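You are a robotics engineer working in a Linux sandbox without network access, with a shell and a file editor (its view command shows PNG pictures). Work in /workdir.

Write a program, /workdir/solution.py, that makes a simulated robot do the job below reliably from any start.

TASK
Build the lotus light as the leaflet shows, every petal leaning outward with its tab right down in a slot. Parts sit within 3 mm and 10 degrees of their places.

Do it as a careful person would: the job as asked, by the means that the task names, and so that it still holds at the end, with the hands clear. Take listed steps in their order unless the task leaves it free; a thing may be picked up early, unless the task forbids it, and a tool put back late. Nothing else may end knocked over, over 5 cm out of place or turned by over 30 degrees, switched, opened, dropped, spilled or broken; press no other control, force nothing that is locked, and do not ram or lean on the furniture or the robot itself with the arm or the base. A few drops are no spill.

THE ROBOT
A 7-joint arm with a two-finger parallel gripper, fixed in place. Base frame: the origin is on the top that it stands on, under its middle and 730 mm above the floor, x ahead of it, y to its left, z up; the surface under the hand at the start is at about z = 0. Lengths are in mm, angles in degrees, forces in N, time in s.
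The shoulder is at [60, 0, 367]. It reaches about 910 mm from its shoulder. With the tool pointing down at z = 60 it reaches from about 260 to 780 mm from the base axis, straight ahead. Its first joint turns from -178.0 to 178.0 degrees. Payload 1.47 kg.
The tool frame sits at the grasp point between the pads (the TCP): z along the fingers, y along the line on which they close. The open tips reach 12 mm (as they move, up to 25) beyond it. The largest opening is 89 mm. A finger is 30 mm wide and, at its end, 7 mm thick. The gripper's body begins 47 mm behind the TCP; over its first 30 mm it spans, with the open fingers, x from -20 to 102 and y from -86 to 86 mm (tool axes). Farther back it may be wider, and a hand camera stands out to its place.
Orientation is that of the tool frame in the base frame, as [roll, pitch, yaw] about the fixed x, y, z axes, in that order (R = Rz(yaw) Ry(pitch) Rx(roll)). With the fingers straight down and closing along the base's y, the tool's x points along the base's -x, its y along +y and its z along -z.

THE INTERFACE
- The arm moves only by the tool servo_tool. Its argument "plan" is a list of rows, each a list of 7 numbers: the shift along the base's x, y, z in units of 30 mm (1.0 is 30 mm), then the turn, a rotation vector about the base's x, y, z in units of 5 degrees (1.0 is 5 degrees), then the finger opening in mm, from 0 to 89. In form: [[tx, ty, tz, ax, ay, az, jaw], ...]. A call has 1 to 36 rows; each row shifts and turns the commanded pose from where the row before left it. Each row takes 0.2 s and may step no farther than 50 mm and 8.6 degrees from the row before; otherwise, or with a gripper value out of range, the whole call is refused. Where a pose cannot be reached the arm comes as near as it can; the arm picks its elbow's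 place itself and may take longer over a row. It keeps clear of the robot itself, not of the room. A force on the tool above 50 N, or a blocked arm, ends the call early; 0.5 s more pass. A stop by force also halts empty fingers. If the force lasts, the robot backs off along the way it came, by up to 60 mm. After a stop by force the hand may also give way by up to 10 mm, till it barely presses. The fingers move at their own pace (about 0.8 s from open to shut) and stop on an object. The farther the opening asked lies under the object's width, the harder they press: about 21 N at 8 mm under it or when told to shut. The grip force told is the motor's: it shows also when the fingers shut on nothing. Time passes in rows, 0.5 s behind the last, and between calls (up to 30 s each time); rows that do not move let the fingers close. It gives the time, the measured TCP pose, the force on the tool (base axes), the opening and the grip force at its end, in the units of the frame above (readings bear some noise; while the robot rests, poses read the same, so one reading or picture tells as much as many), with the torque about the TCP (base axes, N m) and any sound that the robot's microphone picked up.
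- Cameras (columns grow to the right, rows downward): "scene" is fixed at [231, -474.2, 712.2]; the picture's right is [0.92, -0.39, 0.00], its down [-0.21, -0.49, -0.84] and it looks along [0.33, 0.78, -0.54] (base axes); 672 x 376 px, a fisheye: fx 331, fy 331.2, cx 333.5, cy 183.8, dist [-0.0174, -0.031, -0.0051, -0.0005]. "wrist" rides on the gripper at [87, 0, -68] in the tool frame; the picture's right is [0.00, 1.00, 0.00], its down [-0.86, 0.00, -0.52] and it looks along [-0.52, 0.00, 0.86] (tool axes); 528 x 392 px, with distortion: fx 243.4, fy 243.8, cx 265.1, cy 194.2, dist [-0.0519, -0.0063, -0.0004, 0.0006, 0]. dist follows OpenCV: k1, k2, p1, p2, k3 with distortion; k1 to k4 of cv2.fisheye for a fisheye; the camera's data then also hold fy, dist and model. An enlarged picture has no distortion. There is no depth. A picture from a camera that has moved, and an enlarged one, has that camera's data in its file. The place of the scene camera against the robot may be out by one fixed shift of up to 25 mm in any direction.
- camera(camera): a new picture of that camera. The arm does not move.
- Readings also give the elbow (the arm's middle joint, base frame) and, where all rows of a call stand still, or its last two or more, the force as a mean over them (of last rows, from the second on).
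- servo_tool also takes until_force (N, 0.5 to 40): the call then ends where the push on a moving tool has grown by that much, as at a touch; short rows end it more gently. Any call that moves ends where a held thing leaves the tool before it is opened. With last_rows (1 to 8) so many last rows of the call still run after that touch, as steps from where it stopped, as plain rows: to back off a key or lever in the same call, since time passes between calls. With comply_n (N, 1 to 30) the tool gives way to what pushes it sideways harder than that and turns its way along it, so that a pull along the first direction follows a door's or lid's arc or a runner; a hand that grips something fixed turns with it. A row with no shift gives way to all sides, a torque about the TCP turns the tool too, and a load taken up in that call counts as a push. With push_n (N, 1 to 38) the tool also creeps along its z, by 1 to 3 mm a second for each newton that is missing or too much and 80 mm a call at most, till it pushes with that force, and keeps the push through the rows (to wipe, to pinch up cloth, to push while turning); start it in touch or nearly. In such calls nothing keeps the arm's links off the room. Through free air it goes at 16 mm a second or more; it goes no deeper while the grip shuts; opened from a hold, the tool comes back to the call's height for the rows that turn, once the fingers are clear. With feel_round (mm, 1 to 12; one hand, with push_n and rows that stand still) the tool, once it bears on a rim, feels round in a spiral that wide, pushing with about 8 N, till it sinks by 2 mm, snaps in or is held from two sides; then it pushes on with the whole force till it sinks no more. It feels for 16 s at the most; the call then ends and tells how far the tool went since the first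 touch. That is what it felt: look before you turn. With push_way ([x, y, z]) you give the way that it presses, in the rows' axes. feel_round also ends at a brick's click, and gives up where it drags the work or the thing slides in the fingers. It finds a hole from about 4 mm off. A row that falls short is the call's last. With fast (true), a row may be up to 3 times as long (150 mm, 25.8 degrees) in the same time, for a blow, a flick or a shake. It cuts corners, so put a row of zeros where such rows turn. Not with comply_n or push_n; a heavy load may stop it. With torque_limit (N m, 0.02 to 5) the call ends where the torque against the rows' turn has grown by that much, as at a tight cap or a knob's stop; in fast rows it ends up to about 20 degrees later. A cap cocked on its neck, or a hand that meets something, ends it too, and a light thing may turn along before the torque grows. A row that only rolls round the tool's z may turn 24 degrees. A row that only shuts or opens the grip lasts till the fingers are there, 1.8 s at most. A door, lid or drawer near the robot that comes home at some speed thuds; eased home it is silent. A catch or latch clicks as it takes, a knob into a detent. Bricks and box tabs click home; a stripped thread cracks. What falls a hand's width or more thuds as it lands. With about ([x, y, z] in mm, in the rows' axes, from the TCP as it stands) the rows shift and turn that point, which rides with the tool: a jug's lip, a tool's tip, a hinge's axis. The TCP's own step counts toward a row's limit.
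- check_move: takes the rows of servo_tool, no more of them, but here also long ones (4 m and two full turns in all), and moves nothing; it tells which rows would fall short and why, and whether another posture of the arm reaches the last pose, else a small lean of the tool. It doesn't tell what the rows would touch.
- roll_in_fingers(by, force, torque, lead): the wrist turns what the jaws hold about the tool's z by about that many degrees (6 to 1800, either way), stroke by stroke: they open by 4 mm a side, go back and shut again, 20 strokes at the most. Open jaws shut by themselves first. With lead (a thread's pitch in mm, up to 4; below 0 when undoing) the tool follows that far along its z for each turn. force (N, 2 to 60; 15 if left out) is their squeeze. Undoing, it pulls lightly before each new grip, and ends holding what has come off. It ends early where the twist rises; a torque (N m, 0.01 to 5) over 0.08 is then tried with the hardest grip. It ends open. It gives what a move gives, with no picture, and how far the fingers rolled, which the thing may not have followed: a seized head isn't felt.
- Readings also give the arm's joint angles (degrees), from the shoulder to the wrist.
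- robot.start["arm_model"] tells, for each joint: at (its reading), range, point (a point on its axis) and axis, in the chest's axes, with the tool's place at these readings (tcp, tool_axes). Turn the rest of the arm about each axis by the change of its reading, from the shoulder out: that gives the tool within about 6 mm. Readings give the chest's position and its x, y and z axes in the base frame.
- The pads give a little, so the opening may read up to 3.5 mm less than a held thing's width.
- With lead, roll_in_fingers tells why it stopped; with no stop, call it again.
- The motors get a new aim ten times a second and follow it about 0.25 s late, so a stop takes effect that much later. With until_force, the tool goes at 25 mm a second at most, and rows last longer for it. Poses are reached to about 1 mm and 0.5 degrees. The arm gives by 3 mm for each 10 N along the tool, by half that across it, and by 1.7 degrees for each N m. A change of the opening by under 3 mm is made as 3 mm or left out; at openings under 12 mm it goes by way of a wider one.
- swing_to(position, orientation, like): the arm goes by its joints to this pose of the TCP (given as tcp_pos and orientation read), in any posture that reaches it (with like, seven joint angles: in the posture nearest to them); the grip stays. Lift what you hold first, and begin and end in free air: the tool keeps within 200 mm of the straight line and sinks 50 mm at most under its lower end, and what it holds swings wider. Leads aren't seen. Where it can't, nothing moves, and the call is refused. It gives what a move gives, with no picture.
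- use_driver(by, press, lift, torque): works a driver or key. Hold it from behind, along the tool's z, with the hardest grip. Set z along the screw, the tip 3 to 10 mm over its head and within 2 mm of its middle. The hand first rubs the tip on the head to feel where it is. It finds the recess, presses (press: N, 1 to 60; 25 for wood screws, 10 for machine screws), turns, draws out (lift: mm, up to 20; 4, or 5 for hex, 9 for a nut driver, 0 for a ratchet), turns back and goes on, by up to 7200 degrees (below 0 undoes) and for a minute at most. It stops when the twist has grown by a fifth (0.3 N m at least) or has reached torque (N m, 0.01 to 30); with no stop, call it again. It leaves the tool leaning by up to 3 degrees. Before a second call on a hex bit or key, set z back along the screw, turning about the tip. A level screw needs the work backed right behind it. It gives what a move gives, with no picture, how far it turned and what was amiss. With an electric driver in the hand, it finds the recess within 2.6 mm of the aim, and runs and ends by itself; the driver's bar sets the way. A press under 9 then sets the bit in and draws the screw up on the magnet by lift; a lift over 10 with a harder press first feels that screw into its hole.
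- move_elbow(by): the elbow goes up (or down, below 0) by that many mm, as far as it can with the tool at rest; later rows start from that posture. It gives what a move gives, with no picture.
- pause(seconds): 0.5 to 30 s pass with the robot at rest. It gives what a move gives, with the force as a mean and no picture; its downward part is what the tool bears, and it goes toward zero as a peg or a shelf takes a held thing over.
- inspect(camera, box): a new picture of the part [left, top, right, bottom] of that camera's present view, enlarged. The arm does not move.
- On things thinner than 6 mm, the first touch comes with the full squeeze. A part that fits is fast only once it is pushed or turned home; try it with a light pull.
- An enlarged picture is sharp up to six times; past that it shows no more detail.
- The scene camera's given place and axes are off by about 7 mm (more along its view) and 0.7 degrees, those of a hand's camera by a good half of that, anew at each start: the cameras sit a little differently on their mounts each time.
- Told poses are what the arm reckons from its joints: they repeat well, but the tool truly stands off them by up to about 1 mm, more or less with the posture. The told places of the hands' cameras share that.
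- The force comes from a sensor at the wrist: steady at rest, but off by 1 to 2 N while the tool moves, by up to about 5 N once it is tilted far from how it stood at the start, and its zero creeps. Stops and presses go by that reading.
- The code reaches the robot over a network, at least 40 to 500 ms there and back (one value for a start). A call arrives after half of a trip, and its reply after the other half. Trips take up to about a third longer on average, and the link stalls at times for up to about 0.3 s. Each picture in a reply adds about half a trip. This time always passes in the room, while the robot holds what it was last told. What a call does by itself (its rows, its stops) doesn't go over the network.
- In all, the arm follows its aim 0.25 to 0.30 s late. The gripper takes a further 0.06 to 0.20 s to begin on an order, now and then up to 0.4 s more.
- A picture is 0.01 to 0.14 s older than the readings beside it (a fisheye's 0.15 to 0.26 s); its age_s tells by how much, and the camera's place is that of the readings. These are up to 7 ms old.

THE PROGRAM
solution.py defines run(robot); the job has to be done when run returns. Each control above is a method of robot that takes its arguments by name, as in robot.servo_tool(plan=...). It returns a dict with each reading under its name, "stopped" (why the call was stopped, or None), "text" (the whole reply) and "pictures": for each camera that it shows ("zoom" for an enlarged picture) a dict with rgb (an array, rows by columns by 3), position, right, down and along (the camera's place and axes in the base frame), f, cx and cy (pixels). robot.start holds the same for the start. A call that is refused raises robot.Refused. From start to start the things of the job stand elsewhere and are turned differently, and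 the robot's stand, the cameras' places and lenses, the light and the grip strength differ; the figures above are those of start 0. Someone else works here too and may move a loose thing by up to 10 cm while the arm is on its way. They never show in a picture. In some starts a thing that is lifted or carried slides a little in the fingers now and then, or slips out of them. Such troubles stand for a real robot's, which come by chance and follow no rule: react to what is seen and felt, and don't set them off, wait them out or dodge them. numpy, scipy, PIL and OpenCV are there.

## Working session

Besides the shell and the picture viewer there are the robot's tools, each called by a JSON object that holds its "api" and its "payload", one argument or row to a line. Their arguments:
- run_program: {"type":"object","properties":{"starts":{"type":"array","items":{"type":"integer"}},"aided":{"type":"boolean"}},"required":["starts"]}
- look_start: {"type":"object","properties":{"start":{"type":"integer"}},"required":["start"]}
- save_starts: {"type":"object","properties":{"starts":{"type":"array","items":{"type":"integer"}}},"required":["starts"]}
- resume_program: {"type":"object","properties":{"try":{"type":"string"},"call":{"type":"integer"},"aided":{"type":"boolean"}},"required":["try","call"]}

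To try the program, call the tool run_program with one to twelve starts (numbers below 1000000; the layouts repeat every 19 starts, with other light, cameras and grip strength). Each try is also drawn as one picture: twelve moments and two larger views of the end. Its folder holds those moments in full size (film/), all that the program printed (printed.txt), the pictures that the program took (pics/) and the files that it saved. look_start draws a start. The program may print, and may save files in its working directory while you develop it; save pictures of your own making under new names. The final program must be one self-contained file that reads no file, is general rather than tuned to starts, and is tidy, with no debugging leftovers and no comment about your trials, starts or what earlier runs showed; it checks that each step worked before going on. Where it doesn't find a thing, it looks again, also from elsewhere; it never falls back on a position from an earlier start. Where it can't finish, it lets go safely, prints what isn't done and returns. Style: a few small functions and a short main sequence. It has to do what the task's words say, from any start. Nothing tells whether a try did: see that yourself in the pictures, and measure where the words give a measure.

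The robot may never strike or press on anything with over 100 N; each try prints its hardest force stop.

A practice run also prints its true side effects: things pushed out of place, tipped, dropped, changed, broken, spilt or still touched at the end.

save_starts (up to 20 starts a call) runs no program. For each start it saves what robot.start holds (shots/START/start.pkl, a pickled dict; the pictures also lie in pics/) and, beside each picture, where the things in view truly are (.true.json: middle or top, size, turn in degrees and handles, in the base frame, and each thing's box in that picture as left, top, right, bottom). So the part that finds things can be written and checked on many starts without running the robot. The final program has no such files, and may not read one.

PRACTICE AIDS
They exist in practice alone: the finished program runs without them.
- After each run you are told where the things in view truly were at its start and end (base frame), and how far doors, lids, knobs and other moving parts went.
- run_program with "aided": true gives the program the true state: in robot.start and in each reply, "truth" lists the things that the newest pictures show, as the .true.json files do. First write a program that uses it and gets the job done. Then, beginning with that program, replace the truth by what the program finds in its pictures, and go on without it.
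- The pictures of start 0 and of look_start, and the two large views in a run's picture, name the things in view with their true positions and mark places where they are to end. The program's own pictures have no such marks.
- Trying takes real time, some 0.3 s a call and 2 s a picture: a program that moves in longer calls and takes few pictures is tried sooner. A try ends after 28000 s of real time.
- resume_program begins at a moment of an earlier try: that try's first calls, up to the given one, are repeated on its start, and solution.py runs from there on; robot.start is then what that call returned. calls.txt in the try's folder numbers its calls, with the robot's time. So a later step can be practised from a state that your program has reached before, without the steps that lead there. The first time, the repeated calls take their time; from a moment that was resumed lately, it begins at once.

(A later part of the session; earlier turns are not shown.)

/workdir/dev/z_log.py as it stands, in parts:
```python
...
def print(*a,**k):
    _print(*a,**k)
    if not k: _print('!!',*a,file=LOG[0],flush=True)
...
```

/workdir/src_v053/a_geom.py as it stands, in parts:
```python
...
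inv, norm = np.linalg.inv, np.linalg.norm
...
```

```bash
cd /workdir; cat > /tmp/chk.py <<'EOF'
import numpy as np
# per try: base x y yaw | light x y z | 5 pinks x y z yaw | 5 whites x y z yaw  (as told at the end of run 054)
D="""102 289 2 -90|289 2 37|213 2 44 -180 350 47 44 36 265 74 44 108 350 -42 44 -36 265 -70 44 -108|332 2 49 0 302 43 49 72 254 28 49 144 302 -39 49 -72 254 -23 49 -144
103 289 150 -90|289 150 37|213 150 44 180 351 106 44 -36 266 78 44 -108 351 194 44 36 266 222 44 108|332 150 49 0 302 110 49 -71 255 125 49 -144 302 190 50 72 255 175 49 144
104 292 -101 -90|292 -101 37|353 -145 44 -36 268 -173 44 -108 216 -101 44 -180 353 -56 44 36 268 -29 44 108|335 -101 49 0 305 -60 49 72 257 -76 49 144 305 -142 49 -72 258 -126 49 -144
105 291 -352 -89|291 -352 37|266 -281 44 109 269 -425 44 -107 215 -354 44 -179 353 -396 44 -35 351 -307 44 37|305 -393 49 -71 256 -378 49 -143 255 -328 49 145 333 -351 49 1 303 -312 50 73
106 288 -151 -90|288 -151 37|349 -195 44 -36 265 -223 44 -108 212 -152 44 -180 349 -106 44 36 264 -79 44 108|331 -151 49 0 301 -110 49 72 253 -126 49 145 301 -191 49 -71 253 -176 49 -144
107 275 134 -45|274 134 37|350 147 44 9 207 168 44 153 221 80 44 -135 286 209 44 81 309 67 44 -63|312 115 49 -27 268 92 49 -99 232 127 49 -171 305 164 49 45 255 173 49 117
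108 287 -153 -90|286 -153 37|348 -108 44 36 263 -81 44 108 211 -153 44 -180 264 -225 44 -108 348 -197 44 -36|330 -153 49 0 300 -112 49 72 253 -128 50 143 300 -193 49 -72 253 -178 49 -143
109 285 -147 -83|285 -147 37|351 -184 44 -29 270 -221 44 -101 210 -155 44 -173 340 -95 44 43 253 -78 44 115|328 -141 49 7 294 -105 49 79 247 -126 49 151 303 -185 49 -65 253 -176 49 -137
110 288 -100 -88|288 -100 37|351 -142 44 -34 267 -173 44 -106 347 -53 44 38 212 -102 44 -178 261 -29 44 110|330 -98 49 3 299 -59 49 74 252 -76 49 146 303 -139 49 -70 255 -126 50 -142
111 288 -4 -91|288 -4 37|349 -49 44 -37 213 -2 44 179 266 69 44 107 351 40 44 35 264 -75 44 -109|253 -28 49 -145 301 -45 49 -73 254 22 49 143 331 -4 49 -1 302 37 49 71
112 289 -100 -89|289 -100 37|352 -143 44 -35 265 -29 44 109 213 -102 44 -179 350 -55 44 37 267 -173 44 -107|332 -100 49 1 301 -59 49 73 255 -77 50 146 304 -141 49 -71 256 -126 49 -142
113 289 149 -90|288 149 37|265 221 44 108 265 77 44 -108 349 194 44 36 212 149 44 -180 350 105 44 -36|331 150 49 0 302 108 49 -72 253 174 49 144 301 190 49 72 253 124 49 -144"""
for l in D.split('\n'):
    a,li,p,w=[np.array(x.split(),float) for x in l.split('|')]
    out=[np.linalg.norm(li-[a[1],a[2],37])];ang=[];slots=set()
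    for P,r,z,o in((p,75.8,44,36),(w,42.7,49,0)):
        for x,y,zz,yaw in P.reshape(5,4):
            b0=a[3]+90+o; k=round((np.degrees(np.arctan2(y-a[2],x-a[1]))-b0)/72); t=b0+72*k; slots.add((o,k%5))
            out.append(np.linalg.norm([x-a[1]-r*np.cos(np.radians(t)),y-a[2]-r*np.sin(np.radians(t)),zz-z])); ang.append(abs((yaw-t+180)%360-180))
    print(int(a[0]),'slots',len(slots),'worst mm %.1f deg %.0f'%(max(out),max(ang)))
EOF
python /tmp/chk.py; grep -n "left the tool\|stopped" runs/054_start113/calls.txt | head -20; head -5 runs/054_start113/calls.txt
```

```text
102 slots 10 worst mm 1.0 deg 0
103 slots 10 worst mm 1.2 deg 1
104 slots 10 worst mm 0.6 deg 0
105 slots 10 worst mm 1.4 deg 0
106 slots 10 worst mm 1.0 deg 1
107 slots 10 worst mm 1.2 deg 0
108 slots 10 worst mm 1.1 deg 1
109 slots 10 worst mm 1.3 deg 0
110 slots 10 worst mm 1.2 deg 1
111 slots 10 worst mm 1.0 deg 0
112 slots 10 worst mm 2.0 deg 1
113 slots 10 worst mm 1.5 deg 0
1 1.6 s servo_tool
2 4.1 s swing_to
3 6.6 s swing_to
4 6.8 s inspect
5 9.1 s swing_to
```

View /workdir/runs/054_start113/film.png

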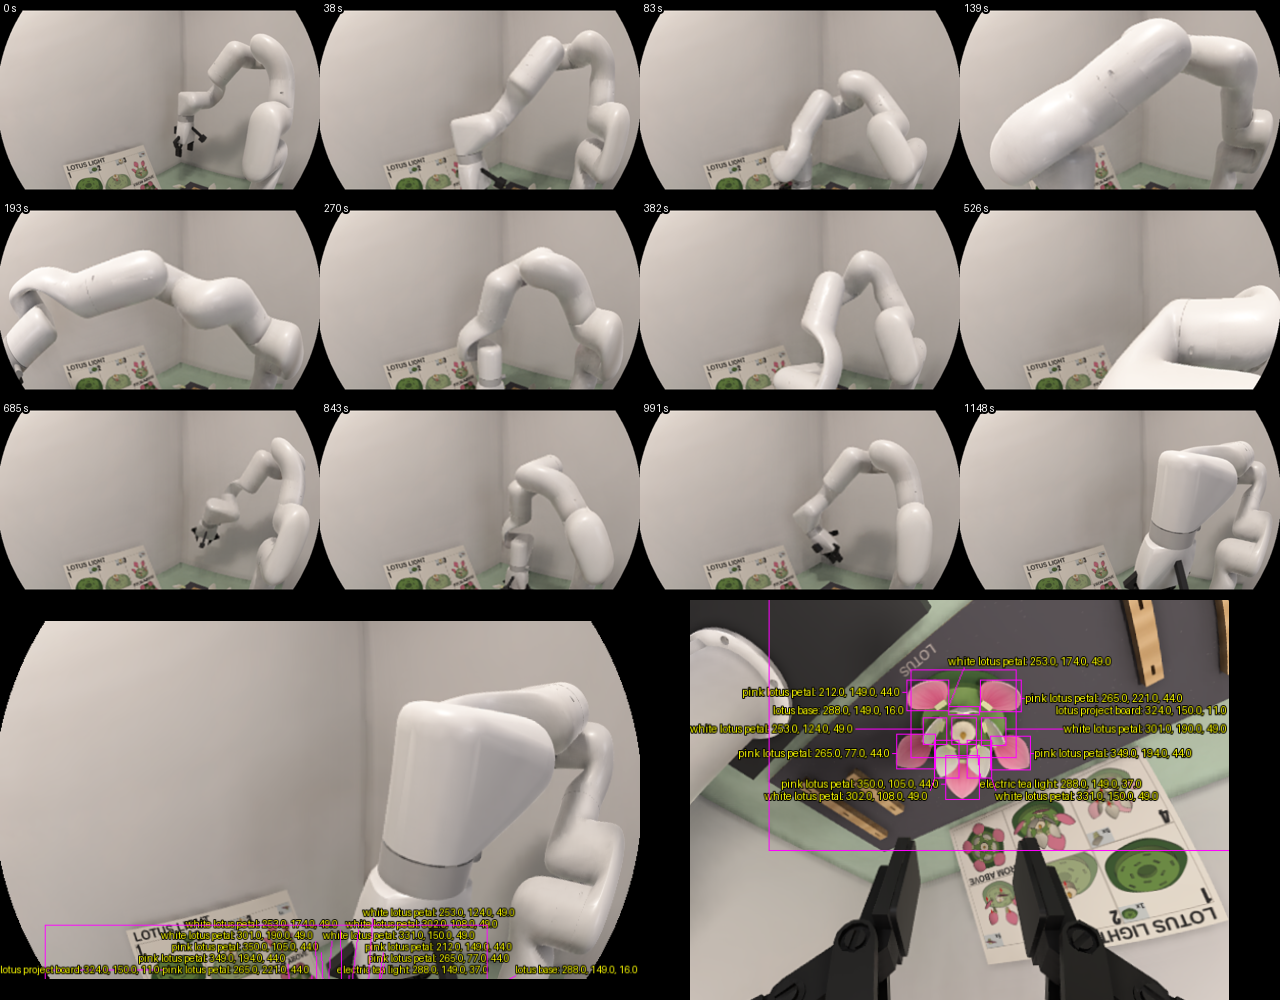

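View /workdir/runs/054_start109/film.png

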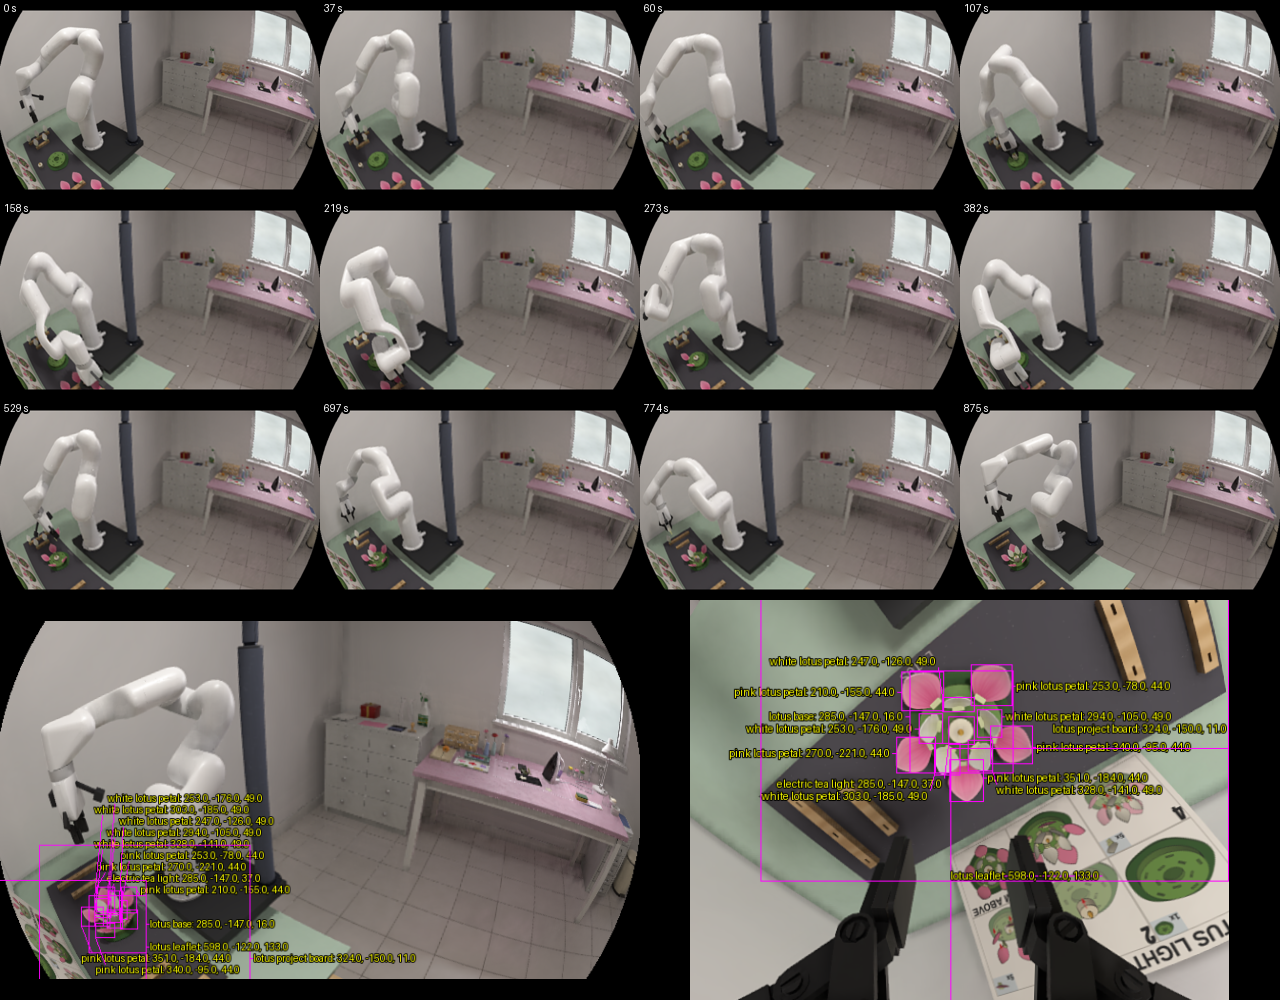

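{"api": "run_program", "payload": {
  "starts": [114,115,116,117,118,119,120,96,97,98,99,100]
}}

```text
start 114: the program ran to its end; ended at 713 s after 610 calls; force stops 0; side effects: none; picture: runs/055_start114/film.png
truly, at the start (base frame, mm): electric tea light middle [407.0, -196.0, 25.0], turned -118.0 degrees; pink lotus petal middle [224.0, 297.0, 40.0], turned -90.0 degrees; pink lotus petal middle [314.0, 297.0, 40.0], turned -90.0 degrees; pink lotus petal middle [404.0, 297.0, 40.0], turned -90.0 degrees; pink lotus petal middle [269.0, 187.0, 40.0], turned -90.0 degrees; pink lotus petal middle [359.0, 187.0, 40.0], turned -90.0 degrees; white lotus petal middle [224.0, -390.0, 45.0], turned -90.0 degrees; white lotus petal middle [314.0, -390.0, 45.0], turned -90.0 degrees; white lotus petal middle [505.0, -340.0, 6.0], turned 44.0 degrees; white lotus petal middle [269.0, -290.0, 45.0], turned -90.0 degrees; white lotus petal middle [359.0, -290.0, 45.0], turned -90.0 degrees; lotus leaflet middle [589.0, -50.0, 133.0], turned -90.0 degrees; lotus project board middle [324.0, -50.0, 11.0], turned -90.0 degrees; lotus base middle [289.0, -50.0, 16.0], turned -90.0 degrees
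truly, at the end (base frame, mm): electric tea light middle [292.0, -49.0, 37.0], turned -129.0 degrees; pink lotus petal middle [352.0, -94.0, 44.0], turned -37.0 degrees; pink lotus petal middle [267.0, -120.0, 44.0], turned -109.0 degrees; pink lotus petal middle [216.0, -47.0, 44.0], turned 179.0 degrees; pink lotus petal middle [354.0, -6.0, 44.0], turned 35.0 degrees; pink lotus petal middle [270.0, 24.0, 44.0], turned 107.0 degrees; white lotus petal middle [335.0, -49.0, 49.0], turned -1.0 degrees; white lotus petal middle [306.0, -8.0, 49.0], turned 71.0 degrees; white lotus petal middle [257.0, -23.0, 49.0], turned 143.0 degrees; white lotus petal middle [304.0, -90.0, 49.0], turned -73.0 degrees; white lotus petal middle [257.0, -73.0, 49.0], turned -145.0 degrees; lotus base middle [292.0, -49.0, 16.0], turned -91.0 degrees; lotus project board middle [324.0, -50.0, 11.0], turned -90.0 degrees; lotus leaflet middle [589.0, -50.0, 133.0], turned -90.0 degrees
Looking again: the tea light is no longer where it was.
The lotus light is built.

start 115: the program ran to its end; ended at 876 s after 620 calls; force stops 0; side effects: none; picture: runs/055_start115/film.png
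truly, at the start (base frame, mm): electric tea light middle [618.0, -61.0, 25.0], turned -45.0 degrees; pink lotus petal middle [160.0, 156.0, 40.0], turned -45.0 degrees; pink lotus petal middle [204.0, 212.0, 22.0], turned -170.0 degrees; pink lotus petal middle [288.0, 284.0, 40.0], turned -45.0 degrees; pink lotus petal middle [270.0, 110.0, 40.0], turned -45.0 degrees; pink lotus petal middle [334.0, 174.0, 40.0], turned -45.0 degrees; white lotus petal middle [545.0, -378.0, 4.0], turned -108.0 degrees; white lotus petal middle [710.0, -266.0, 45.0], turned -45.0 degrees; white lotus petal middle [819.0, -144.0, 9.0], turned 35.0 degrees; white lotus petal middle [607.0, -227.0, 45.0], turned -45.0 degrees; white lotus petal middle [671.0, -163.0, 45.0], turned -45.0 degrees; lotus base middle [452.0, -43.0, 16.0], turned -45.0 degrees
truly, at the end (base frame, mm): electric tea light middle [452.0, -43.0, 37.0], turned -33.0 degrees; pink lotus petal middle [385.0, -5.0, 44.0], turned 150.0 degrees; pink lotus petal middle [395.0, -94.0, 44.0], turned -138.0 degrees; pink lotus petal middle [527.0, -34.0, 44.0], turned 6.0 degrees; pink lotus petal middle [483.0, -112.0, 44.0], turned -66.0 degrees; pink lotus petal middle [467.0, 32.0, 44.0], turned 78.0 degrees; white lotus petal middle [409.0, -47.0, 49.0], turned -174.0 degrees; white lotus petal middle [442.0, -85.0, 49.0], turned -102.0 degrees; white lotus petal middle [434.0, -4.0, 49.0], turned 114.0 degrees; white lotus petal middle [488.0, -64.0, 49.0], turned -30.0 degrees; white lotus petal middle [483.0, -14.0, 49.0], turned 42.0 degrees; lotus base middle [451.0, -43.0, 16.0], turned -48.0 degrees; lotus project board middle [477.0, -19.0, 11.0], turned -45.0 degrees; lotus leaflet middle [664.0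, 169.0, 133.0], turned -45.0 degrees
The lotus light is built.

start 116: the program ran to its end; ended at 1137 s after 716 calls; force stops 0; side effects: none; picture: runs/055_start116/film.png
truly, at the start (base frame, mm): electric tea light middle [393.0, -205.0, 25.0], turned -139.0 degrees; pink lotus petal middle [224.0, 297.0, 40.0], turned -90.0 degrees; pink lotus petal middle [323.0, 292.0, 21.0], turned 52.0 degrees; pink lotus petal middle [404.0, 297.0, 40.0], turned -90.0 degrees; pink lotus petal middle [269.0, 187.0, 40.0], turned -90.0 degrees; pink lotus petal middle [359.0, 187.0, 40.0], turned -90.0 degrees; white lotus petal middle [224.0, -390.0, 45.0], turned -90.0 degrees; white lotus petal middle [314.0, -390.0, 45.0], turned -90.0 degrees; white lotus petal middle [504.0, -332.0, 6.0], turned 57.0 degrees; white lotus petal middle [269.0, -290.0, 45.0], turned -90.0 degrees; white lotus petal middle [359.0, -290.0, 45.0], turned -90.0 degrees; lotus leaflet middle [595.0, -59.0, 133.0], turned -89.0 degrees; lotus project board middle [324.0, -50.0, 11.0], turned -90.0 degrees; lotus base middle [289.0, -50.0, 16.0], turned -90.0 degrees
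truly, at the end (base frame, mm): electric tea light middle [290.0, -50.0, 37.0], turned -133.0 degrees; pink lotus petal middle [350.0, -95.0, 44.0], turned -37.0 degrees; pink lotus petal middle [214.0, -49.0, 44.0], turned 179.0 degrees; pink lotus petal middle [267.0, 23.0, 44.0], turned 107.0 degrees; pink lotus petal middle [352.0, -6.0, 44.0], turned 35.0 degrees; pink lotus petal middle [266.0, -122.0, 44.0], turned -109.0 degrees; white lotus petal middle [333.0, -50.0, 49.0], turned -1.0 degrees; white lotus petal middle [304.0, -9.0, 49.0], turned 71.0 degrees; white lotus petal middle [255.0, -24.0, 49.0], turned 143.0 degrees; white lotus petal middle [303.0, -91.0, 49.0], turned -73.0 degrees; white lotus petal middle [255.0, -75.0, 49.0], turned -145.0 degrees; lotus base middle [290.0, -50.0, 16.0], turned -91.0 degrees; lotus project board middle [324.0, -50.0, 11.0], turned -90.0 degrees; lotus leaflet middle [595.0, -59.0, 133.0], turned -89.0 degrees
Looking again: the white petal could not be made out in the fingers.
Looking again: the white petal has left the fingers.
Looking again: the white petal is no longer where it was.
The lotus light is built.

start 117: the program ran to its end; ended at 833 s after 599 calls; force stops 0; side effects: none; picture: runs/055_start117/film.png
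truly, at the start (base frame, mm): electric tea light middle [648.0, -94.0, 25.0], turned 42.0 degrees; pink lotus petal middle [160.0, 156.0, 40.0], turned -45.0 degrees; pink lotus petal middle [229.0, 190.0, 10.0], turned -156.0 degrees; pink lotus petal middle [304.0, 318.0, 13.0], turned 94.0 degrees; pink lotus petal middle [270.0, 110.0, 40.0], turned -45.0 degrees; pink lotus petal middle [334.0, 174.0, 40.0], turned -45.0 degrees; white lotus petal middle [646.0, -329.0, 45.0], turned -45.0 degrees; white lotus petal middle [710.0, -266.0, 45.0], turned -45.0 degrees; white lotus petal middle [774.0, -202.0, 45.0], turned -45.0 degrees; white lotus petal middle [607.0, -227.0, 45.0], turned -45.0 degrees; white lotus petal middle [671.0, -163.0, 45.0], turned -45.0 degrees
truly, at the end (base frame, mm): electric tea light middle [453.0, -43.0, 37.0], turned 30.0 degrees; pink lotus petal middle [464.0, 32.0, 44.0], turned 81.0 degrees; pink lotus petal middle [399.0, -97.0, 44.0], turned -135.0 degrees; pink lotus petal middle [385.0, -9.0, 44.0], turned 153.0 degrees; pink lotus petal middle [528.0, -31.0, 44.0], turned 9.0 degrees; pink lotus petal middle [488.0, -110.0, 44.0], turned -63.0 degrees; white lotus petal middle [483.0, -13.0, 50.0], turned 45.0 degrees; white lotus petal middle [433.0, -5.0, 49.0], turned 117.0 degrees; white lotus petal middle [411.0, -50.0, 49.0], turned -171.0 degrees; white lotus petal middle [491.0, -62.0, 49.0], turned -27.0 degrees; white lotus petal middle [446.0, -85.0, 50.0], turned -99.0 degrees; lotus base middle [453.0, -43.0, 16.0], turned -45.0 degrees; lotus project board middle [477.0, -18.0, 11.0], turned -45.0 degrees
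The lotus light is built.

start 118: the program ran to its end; ended at 1030 s after 617 calls; force stops 0; side effects: none; picture: runs/055_start118/film.png
truly, at the start (base frame, mm): electric tea light middle [378.0, 204.0, 25.0], turned -89.0 degrees; pink lotus petal middle [-52.0, 368.0, 40.0], turned -45.0 degrees; pink lotus petal middle [12.0, 432.0, 40.0], turned -45.0 degrees; pink lotus petal middle [109.0, 508.0, 10.0], turned 20.0 degrees; pink lotus petal middle [54.0, 317.0, 16.0], turned 71.0 degrees; pink lotus petal middle [121.0, 386.0, 40.0], turned -45.0 degrees; white lotus petal middle [371.0, -132.0, 9.0], turned 178.0 degrees; white lotus petal middle [498.0, -54.0, 45.0], turned -45.0 degrees; white lotus petal middle [561.0, 10.0, 45.0], turned -45.0 degrees; white lotus petal middle [342.0, -51.0, 10.0], turned -137.0 degrees; white lotus petal middle [459.0, 49.0, 45.0], turned -45.0 degrees; lotus leaflet middle [508.0, 331.0, 133.0], turned -45.0 degrees; lotus project board middle [264.0, 194.0, 11.0], turned -45.0 degrees; lotus base middle [240.0, 169.0, 16.0], turned -45.0 degrees
truly, at the end (base frame, mm): electric tea light middle [239.0, 169.0, 37.0], turned -77.0 degrees; pink lotus petal middle [313.0, 180.0, 44.0], turned 9.0 degrees; pink lotus petal middle [251.0, 244.0, 44.0], turned 81.0 degrees; pink lotus petal middle [171.0, 204.0, 44.0], turned 153.0 degrees; pink lotus petal middle [185.0, 116.0, 44.0], turned -135.0 degrees; pink lotus petal middle [273.0, 101.0, 44.0], turned -63.0 degrees; white lotus petal middle [196.0, 163.0, 49.0], turned -171.0 degrees; white lotus petal middle [277.0, 150.0, 49.0], turned -27.0 degrees; white lotus petal middle [269.0, 200.0, 49.0], turned 45.0 degrees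; white lotus petal middle [231.0, 127.0, 49.0], turned -99.0 degrees; white lotus petal middle [219.0, 208.0, 49.0], turned 117.0 degrees; lotus base middle [238.0, 169.0, 16.0], turned -45.0 degrees; lotus project board middle [264.0, 194.0, 11.0], turned -45.0 degrees; lotus leaflet middle [508.0, 331.0, 133.0], turned -45.0 degrees
Looking again: the tea light is no longer where it was.
Looking again: the pink petal could not be lined up with its seat.
Looking again: no way was found to take hold of a white petal.
The lotus light is built.

start 119: the program ran to its end; ended at 743 s after 594 calls; force stops 0; side effects: none; picture: runs/055_start119/film.png
truly, at the start (base frame, mm): electric tea light middle [426.0, -413.0, 25.0], turned 12.0 degrees; pink lotus petal middle [224.0, -3.0, 40.0], turned -90.0 degrees; pink lotus petal middle [326.0, -19.0, 17.0], turned 62.0 degrees; pink lotus petal middle [404.0, -3.0, 40.0], turned -90.0 degrees; pink lotus petal middle [269.0, -113.0, 40.0], turned -90.0 degrees; pink lotus petal middle [359.0, -113.0, 40.0], turned -90.0 degrees; white lotus petal middle [224.0, -690.0, 45.0], turned -90.0 degrees; white lotus petal middle [314.0, -690.0, 45.0], turned -90.0 degrees; white lotus petal middle [475.0, -659.0, 8.0], turned 155.0 degrees; white lotus petal middle [269.0, -590.0, 45.0], turned -90.0 degrees; white lotus petal middle [359.0, -590.0, 45.0], turned -90.0 degrees; lotus base middle [289.0, -350.0, 16.0], turned -90.0 degrees; lotus project board middle [324.0, -350.0, 11.0], turned -90.0 degrees; lotus leaflet middle [594.0, -344.0, 133.0], turned -90.0 degrees
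truly, at the end (base frame, mm): electric tea light middle [291.0, -347.0, 37.0], turned 23.0 degrees; pink lotus petal middle [351.0, -393.0, 44.0], turned -37.0 degrees; pink lotus petal middle [268.0, -274.0, 44.0], turned 107.0 degrees; pink lotus petal middle [215.0, -345.0, 44.0], turned 179.0 degrees; pink lotus petal middle [266.0, -418.0, 44.0], turned -109.0 degrees; pink lotus petal middle [353.0, -303.0, 44.0], turned 35.0 degrees; white lotus petal middle [303.0, -388.0, 49.0], turned -73.0 degrees; white lotus petal middle [255.0, -371.0, 49.0], turned -145.0 degrees; white lotus petal middle [256.0, -321.0, 49.0], turned 143.0 degrees; white lotus petal middle [333.0, -347.0, 50.0], turned -1.0 degrees; white lotus petal middle [305.0, -306.0, 49.0], turned 71.0 degrees; lotus base middle [291.0, -347.0, 16.0], turned -91.0 degrees; lotus project board middle [324.0, -350.0, 11.0], turned -90.0 degrees
Looking again: the pink petal is no longer where it was.
The lotus light is built.

start 120: the program ran to its end; ended at 689 s after 549 calls; force stops 0; side effects: none; picture: runs/055_start120/film.png
truly, at the start (base frame, mm): electric tea light middle [450.0, -116.0, 25.0], turned -98.0 degrees; pink lotus petal middle [180.0, 312.0, 10.0], turned 147.0 degrees; pink lotus petal middle [314.0, 297.0, 40.0], turned -90.0 degrees; pink lotus petal middle [404.0, 297.0, 40.0], turned -90.0 degrees; pink lotus petal middle [269.0, 187.0, 40.0], turned -90.0 degrees; pink lotus petal middle [359.0, 187.0, 40.0], turned -90.0 degrees; white lotus petal middle [224.0, -390.0, 45.0], turned -90.0 degrees; white lotus petal middle [314.0, -390.0, 45.0], turned -90.0 degrees; white lotus petal middle [404.0, -390.0, 45.0], turned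 -90.0 degrees; white lotus petal middle [269.0, -290.0, 45.0], turned -90.0 degrees; white lotus petal middle [359.0, -290.0, 45.0], turned -90.0 degrees; lotus base middle [289.0, -50.0, 16.0], turned -90.0 degrees; lotus project board middle [324.0, -50.0, 11.0], turned -90.0 degrees
truly, at the end (base frame, mm): electric tea light middle [290.0, -54.0, 37.0], turned -91.0 degrees; pink lotus petal middle [214.0, -55.0, 44.0], turned -180.0 degrees; pink lotus petal middle [350.0, -9.0, 44.0], turned 36.0 degrees; pink lotus petal middle [265.0, 18.0, 44.0], turned 108.0 degrees; pink lotus petal middle [351.0, -98.0, 44.0], turned -35.0 degrees; pink lotus petal middle [267.0, -127.0, 44.0], turned -107.0 degrees; white lotus petal middle [333.0, -54.0, 49.0], turned 0.0 degrees; white lotus petal middle [303.0, -14.0, 49.0], turned 72.0 degrees; white lotus petal middle [254.0, -29.0, 49.0], turned 145.0 degrees; white lotus petal middle [303.0, -95.0, 49.0], turned -71.0 degrees; white lotus petal middle [255.0, -80.0, 49.0], turned -143.0 degrees; lotus base middle [289.0, -54.0, 16.0], turned -90.0 degrees; lotus project board middle [324.0, -54.0, 11.0], turned -90.0 degrees; lotus leaflet middle [596.0, -53.0, 133.0], turned -91.0 degrees
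Looking again: the pink petal has left the fingers.
The lotus light is built.

start 96: the program ran to its end; ended at 903 s after 669 calls; force stops 0; side effects: none; picture: runs/055_start96/film.png
truly, at the start (base frame, mm): electric tea light middle [618.0, -61.0, 25.0], turned -45.0 degrees; pink lotus petal middle [160.0, 156.0, 40.0], turned -45.0 degrees; pink lotus petal middle [204.0, 212.0, 22.0], turned -170.0 degrees; pink lotus petal middle [288.0, 284.0, 40.0], turned -45.0 degrees; pink lotus petal middle [270.0, 110.0, 40.0], turned -45.0 degrees; pink lotus petal middle [334.0, 174.0, 40.0], turned -45.0 degrees; white lotus petal middle [545.0, -378.0, 4.0], turned -108.0 degrees; white lotus petal middle [710.0, -266.0, 45.0], turned -45.0 degrees; white lotus petal middle [819.0, -144.0, 9.0], turned 35.0 degrees; white lotus petal middle [607.0, -227.0, 45.0], turned -45.0 degrees; white lotus petal middle [671.0, -163.0, 45.0], turned -45.0 degrees; lotus base middle [452.0, -43.0, 16.0], turned -45.0 degrees; lotus project board middle [477.0, -18.0, 11.0], turned -45.0 degrees
truly, at the end (base frame, mm): electric tea light middle [451.0, -42.0, 37.0], turned -57.0 degrees; pink lotus petal middle [397.0, -96.0, 44.0], turned -135.0 degrees; pink lotus petal middle [383.0, -8.0, 44.0], turned 153.0 degrees; pink lotus petal middle [526.0, -31.0, 44.0], turned 9.0 degrees; pink lotus petal middle [485.0, -110.0, 44.0], turned -63.0 degrees; pink lotus petal middle [463.0, 32.0, 44.0], turned 81.0 degrees; white lotus petal middle [408.0, -49.0, 49.0], turned -171.0 degrees; white lotus petal middle [444.0, -85.0, 49.0], turned -99.0 degrees; white lotus petal middle [431.0, -4.0, 49.0], turned 117.0 degrees; white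 lotus petal middle [489.0, -62.0, 49.0], turned -27.0 degrees; white lotus petal middle [482.0, -12.0, 49.0], turned 45.0 degrees; lotus base middle [451.0, -42.0, 16.0], turned -45.0 degrees; lotus project board middle [477.0, -19.0, 11.0], turned -45.0 degrees
Looking again: the fingers met something on the way to the pink petal.
The lotus light is built.

start 97: the program ran to its end; ended at 1139 s after 733 calls; force stops 0; side effects: none; picture: runs/055_start97/film.png
truly, at the start (base frame, mm): electric tea light middle [393.0, -205.0, 25.0], turned -139.0 degrees; pink lotus petal middle [224.0, 297.0, 40.0], turned -90.0 degrees; pink lotus petal middle [323.0, 292.0, 21.0], turned 51.0 degrees; pink lotus petal middle [404.0, 297.0, 40.0], turned -90.0 degrees; pink lotus petal middle [269.0, 187.0, 40.0], turned -90.0 degrees; pink lotus petal middle [359.0, 187.0, 40.0], turned -90.0 degrees; white lotus petal middle [224.0, -390.0, 45.0], turned -90.0 degrees; white lotus petal middle [314.0, -390.0, 45.0], turned -90.0 degrees; white lotus petal middle [503.0, -333.0, 6.0], turned 57.0 degrees; white lotus petal middle [269.0, -290.0, 45.0], turned -90.0 degrees; white lotus petal middle [359.0, -290.0, 45.0], turned -90.0 degrees; lotus base middle [289.0, -50.0, 16.0], turned -90.0 degrees; lotus project board middle [324.0, -50.0, 11.0], turned -90.0 degrees; lotus leaflet middle [595.0, -59.0, 133.0], turned -89.0 degrees
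truly, at the end (base frame, mm): electric tea light middle [288.0, -47.0, 37.0], turned -125.0 degrees; pink lotus petal middle [212.0, -48.0, 44.0], turned -180.0 degrees; pink lotus petal middle [264.0, 25.0, 44.0], turned 108.0 degrees; pink lotus petal middle [264.0, -120.0, 44.0], turned -108.0 degrees; pink lotus petal middle [349.0, -91.0, 44.0], turned -36.0 degrees; pink lotus petal middle [348.0, -2.0, 44.0], turned 36.0 degrees; white lotus petal middle [330.0, -47.0, 49.0], turned 0.0 degrees; white lotus petal middle [301.0, -88.0, 49.0], turned -72.0 degrees; white lotus petal middle [253.0, -23.0, 49.0], turned 144.0 degrees; white lotus petal middle [253.0, -73.0, 49.0], turned -144.0 degrees; white lotus petal middle [301.0, -6.0, 49.0], turned 72.0 degrees; lotus base middle [287.0, -47.0, 16.0], turned -90.0 degrees; lotus project board middle [324.0, -50.0, 11.0], turned -90.0 degrees; lotus leaflet middle [595.0, -59.0, 133.0], turned -89.0 degrees
Looking again: the tea light is no longer where it was.
Looking again: the pink petal has left the fingers.
Looking again: the pink petal has left the fingers.
Looking again: the fingers met something on the way to the pink petal.
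Looking again: the pink petal has left the fingers.
The lotus light is built.

start 98: the program ran to its end; ended at 1092 s after 605 calls; force stops 0; side effects: none; picture: runs/055_start98/film.png
truly, at the start (base frame, mm): electric tea light middle [648.0, -94.0, 25.0], turned 42.0 degrees; pink lotus petal middle [160.0, 156.0, 40.0], turned -45.0 degrees; pink lotus petal middle [229.0, 190.0, 10.0], turned -156.0 degrees; pink lotus petal middle [304.0, 318.0, 13.0], turned 94.0 degrees; pink lotus petal middle [270.0, 110.0, 40.0], turned -45.0 degrees; pink lotus petal middle [334.0, 174.0, 40.0], turned -45.0 degrees; white lotus petal middle [646.0, -329.0, 45.0], turned -45.0 degrees; white lotus petal middle [710.0, -266.0, 45.0], turned -45.0 degrees; white lotus petal middle [774.0, -202.0, 45.0], turned -45.0 degrees; white lotus petal middle [607.0, -227.0, 45.0], turned -45.0 degrees; white lotus petal middle [671.0, -163.0, 45.0], turned -45.0 degrees
truly, at the end (base frame, mm): electric tea light middle [452.0, -43.0, 37.0], turned 28.0 degrees; pink lotus petal middle [385.0, -9.0, 44.0], turned 153.0 degrees; pink lotus petal middle [464.0, 31.0, 44.0], turned 81.0 degrees; pink lotus petal middle [398.0, -97.0, 44.0], turned -135.0 degrees; pink lotus petal middle [527.0, -32.0, 44.0], turned 9.0 degrees; pink lotus petal middle [487.0, -111.0, 44.0], turned -63.0 degrees; white lotus petal middle [482.0, -13.0, 49.0], turned 45.0 degrees; white lotus petal middle [433.0, -5.0, 49.0], turned 117.0 degrees; white lotus petal middle [410.0, -50.0, 49.0], turned -171.0 degrees; white lotus petal middle [489.0, -63.0, 50.0], turned -27.0 degrees; white lotus petal middle [446.0, -85.0, 50.0], turned -99.0 degrees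; lotus base middle [452.0, -44.0, 16.0], turned -45.0 degrees; lotus project board middle [477.0, -19.0, 11.0], turned -45.0 degrees
The lotus light is built.

start 99: the program ran to its end; ended at 932 s after 585 calls; force stops 0; side effects: none; picture: runs/055_start99/film.png
truly, at the start (base frame, mm): electric tea light middle [378.0, 204.0, 25.0], turned -89.0 degrees; pink lotus petal middle [-52.0, 368.0, 40.0], turned -45.0 degrees; pink lotus petal middle [12.0, 432.0, 40.0], turned -45.0 degrees; pink lotus petal middle [109.0, 508.0, 10.0], turned 20.0 degrees; pink lotus petal middle [54.0, 317.0, 16.0], turned 71.0 degrees; pink lotus petal middle [121.0, 386.0, 40.0], turned -45.0 degrees; white lotus petal middle [371.0, -132.0, 9.0], turned 178.0 degrees; white lotus petal middle [498.0, -54.0, 45.0], turned -45.0 degrees; white lotus petal middle [561.0, 10.0, 45.0], turned -45.0 degrees; white lotus petal middle [342.0, -51.0, 10.0], turned -137.0 degrees; white lotus petal middle [459.0, 49.0, 45.0], turned -45.0 degrees; lotus project board middle [264.0, 194.0, 11.0], turned -45.0 degrees; lotus base middle [240.0, 169.0, 16.0], turned -45.0 degrees; lotus leaflet middle [508.0, 331.0, 133.0], turned -45.0 degrees
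truly, at the end (base frame, mm): electric tea light middle [241.0, 168.0, 37.0], turned -87.0 degrees; pink lotus petal middle [316.0, 182.0, 44.0], turned 11.0 degrees; pink lotus petal middle [251.0, 243.0, 44.0], turned 83.0 degrees; pink lotus petal middle [173.0, 200.0, 44.0], turned 155.0 degrees; pink lotus petal middle [189.0, 113.0, 44.0], turned -133.0 degrees; pink lotus petal middle [277.0, 101.0, 44.0], turned -61.0 degrees; white lotus petal middle [200.0, 160.0, 49.0], turned -169.0 degrees; white lotus petal middle [280.0, 149.0, 49.0], turned -25.0 degrees; white lotus petal middle [221.0, 206.0, 49.0], turned 119.0 degrees; white lotus petal middle [236.0, 125.0, 49.0], turned -97.0 degrees; white lotus petal middle [271.0, 199.0, 49.0], turned 47.0 degrees; lotus base middle [241.0, 168.0, 16.0], turned -43.0 degrees; lotus project board middle [264.0, 194.0, 11.0], turned -45.0 degrees; lotus leaflet middle [508.0, 331.0, 133.0], turned -45.0 degrees
Looking again: the pink petal has left the fingers.
The lotus light is built.

start 100: the program ran to its end; ended at 794 s after 555 calls; force stops 0; side effects: none; picture: runs/055_start100/film.png
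truly, at the start (base frame, mm): electric tea light middle [426.0, -413.0, 25.0], turned 12.0 degrees; pink lotus petal middle [224.0, -3.0, 40.0], turned -90.0 degrees; pink lotus petal middle [326.0, -19.0, 17.0], turned 62.0 degrees; pink lotus petal middle [404.0, -3.0, 40.0], turned -90.0 degrees; pink lotus petal middle [269.0, -113.0, 40.0], turned -90.0 degrees; pink lotus petal middle [359.0, -113.0, 40.0], turned -90.0 degrees; white lotus petal middle [224.0, -690.0, 45.0], turned -90.0 degrees; white lotus petal middle [314.0, -690.0, 45.0], turned -90.0 degrees; white lotus petal middle [475.0, -659.0, 8.0], turned 155.0 degrees; white lotus petal middle [269.0, -590.0, 45.0], turned -90.0 degrees; white lotus petal middle [359.0, -590.0, 45.0], turned -90.0 degrees; lotus leaflet middle [594.0, -344.0, 133.0], turned -90.0 degrees
truly, at the end (base frame, mm): electric tea light middle [290.0, -352.0, 37.0], turned 3.0 degrees; pink lotus petal middle [352.0, -396.0, 44.0], turned -36.0 degrees; pink lotus petal middle [267.0, -280.0, 44.0], turned 108.0 degrees; pink lotus petal middle [215.0, -352.0, 44.0], turned -180.0 degrees; pink lotus petal middle [267.0, -424.0, 44.0], turned -108.0 degrees; pink lotus petal middle [352.0, -307.0, 44.0], turned 36.0 degrees; white lotus petal middle [304.0, -393.0, 49.0], turned -72.0 degrees; white lotus petal middle [256.0, -377.0, 49.0], turned -144.0 degrees; white lotus petal middle [256.0, -327.0, 49.0], turned 144.0 degrees; white lotus petal middle [334.0, -352.0, 49.0], turned 0.0 degrees; white lotus petal middle [304.0, -311.0, 49.0], turned 72.0 degrees; lotus base middle [291.0, -352.0, 16.0], turned -90.0 degrees; lotus project board middle [324.0, -350.0, 11.0], turned -90.0 degrees
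The lotus light is built.
```

```bash
cd /workdir; python - <<'EOF'
import re
D="""114 292 -49 -91|292 -49 37|352 -94 44 -37 267 -120 44 -109 216 -47 44 179 354 -6 44 35 270 24 44 107|335 -49 49 -1 306 -8 49 71 257 -23 49 143 304 -90 49 -73 257 -73 49 -145
115 451 -43 -48|452 -43 37|385 -5 44 150 395 -94 44 -138 527 -34 44 6 483 -112 44 -66 467 32 44 78|409 -47 49 -174 442 -85 49 -102 434 -4 49 114 488 -64 49 -30 483 -14 49 42
116 290 -50 -91|290 -50 37|350 -95 44 -37 214 -49 44 179 267 23 44 107 352 -6 44 35 266 -122 44 -109|333 -50 49 -1 304 -9 49 71 255 -24 49 143 303 -91 49 -73 255 -75 49 -145
117 453 -43 -45|453 -43 37|464 32 44 81 399 -97 44 -135 385 -9 44 153 528 -31 44 9 488 -110 44 -63|483 -13 50 45 433 -5 49 117 411 -50 49 -171 491 -62 49 -27 446 -85 50 -99
118 238 169 -45|239 169 37|313 180 44 9 251 244 44 81 171 204 44 153 185 116 44 -135 273 101 44 -63|196 163 49 -171 277 150 49 -27 269 200 49 45 231 127 49 -99 219 208 49 117
119 291 -347 -91|291 -347 37|351 -393 44 -37 268 -274 44 107 215 -345 44 179 266 -418 44 -109 353 -303 44 35|303 -388 49 -73 255 -371 49 -145 256 -321 49 143 333 -347 50 -1 305 -306 49 71
120 289 -54 -90|290 -54 37|214 -55 44 -180 350 -9 44 36 265 18 44 108 351 -98 44 -35 267 -127 44 -107|333 -54 49 0 303 -14 49 72 254 -29 49 145 303 -95 49 -71 255 -80 49 -143
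96 451 -42 -45|451 -42 37|397 -96 44 -135 383 -8 44 153 526 -31 44 9 485 -110 44 -63 463 32 44 81|408 -49 49 -171 444 -85 49 -99 431 -4 49 117 489 -62 49 -27 482 -12 49 45
97 287 -47 -90|288 -47 37|212 -48 44 -180 264 25 44 108 264 -120 44 -108 349 -91 44 -36 348 -2 44 36|330 -47 49 0 301 -88 49 -72 253 -23 49 144 253 -73 49 -144 301 -6 49 72
98 452 -44 -45|452 -43 37|385 -9 44 153 464 31 44 81 398 -97 44 -135 527 -32 44 9 487 -111 44 -63|482 -13 49 45 433 -5 49 117 410 -50 49 -171 489 -63 50 -27 446 -85 50 -99
99 241 168 -43|241 168 37|316 182 44 11 251 243 44 83 173 200 44 155 189 113 44 -133 277 101 44 -61|200 160 49 -169 280 149 49 -25 221 206 49 119 236 125 49 -97 271 199 49 47
100 291 -352 -90|290 -352 37|352 -396 44 -36 267 -280 44 108 215 -352 44 -180 267 -424 44 -108 352 -307 44 36|304 -393 49 -72 256 -377 49 -144 256 -327 49 144 334 -352 49 0 304 -311 49 72"""
src=open('/tmp/chk.py').read()
exec(re.sub(r'D=""".*?"""','',src,flags=re.S))
EOF
md5sum solution.py runs/054_start102/solution.py runs/055_start100/solution.py; cat runs/05[45]_*/printed.txt | sed 's/pink\|white/a/' | sort | uniq -c; grep -l "left the fingers" runs/05[45]_*/printed.txt | wc -l; cp solution.py dev/solution_clean_v2.py
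```

```text
114 slots 10 worst mm 0.9 deg 0
115 slots 10 worst mm 1.2 deg 0
116 slots 10 worst mm 1.0 deg 0
117 slots 10 worst mm 1.1 deg 0
118 slots 10 worst mm 1.2 deg 0
119 slots 10 worst mm 1.4 deg 0
120 slots 10 worst mm 1.7 deg 1
96 slots 10 worst mm 0.9 deg 0
97 slots 10 worst mm 1.3 deg 0
98 slots 10 worst mm 1.7 deg 0
99 slots 10 worst mm 1.0 deg 0
100 slots 10 worst mm 1.0 deg 0
a998df482512620daea2929b0c3f3b91  solution.py
a998df482512620daea2929b0c3f3b91  runs/054_start102/solution.py
a998df482512620daea2929b0c3f3b91  runs/055_start100/solution.py
      1 Looking again: no way was found to take hold of a a petal.
      2 Looking again: the a petal could not be lined up with its seat.
      1 Looking again: the a petal could not be made out in the fingers.
      1 Looking again: the a petal did not come free.
      1 Looking again: the a petal did not go into its seat.
      1 Looking again: the a petal does not sit right.
     10 Looking again: the a petal has left the fingers.
      2 Looking again: the a petal is no longer where it was.
      4 Looking again: the fingers met something on the way to the a petal.
      4 Looking again: the tea light is no longer where it was.
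     24 The lotus light is built.
7
```

View /workdir/runs/055_start97/film.png

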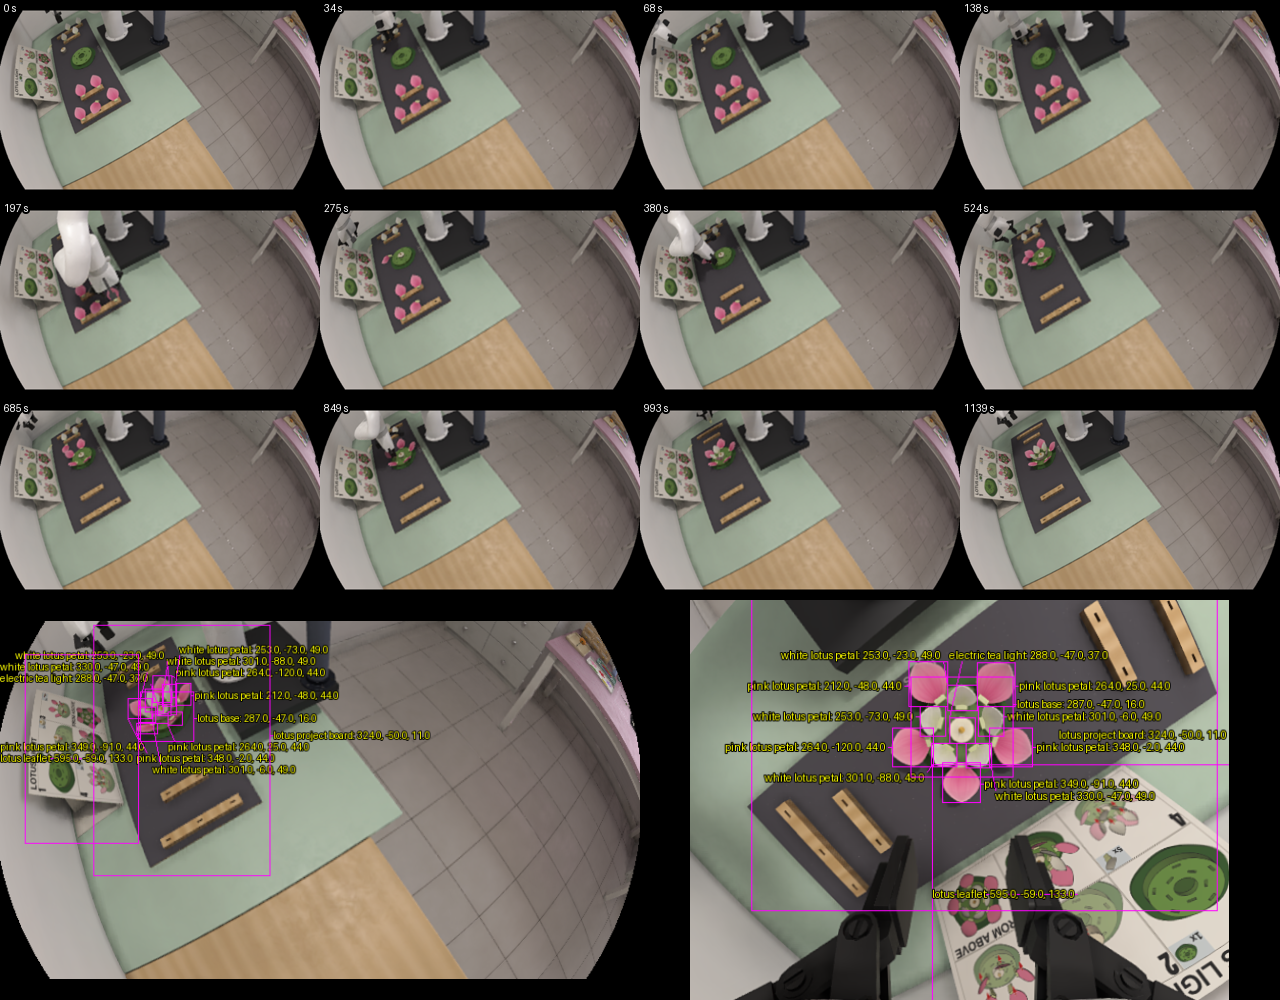

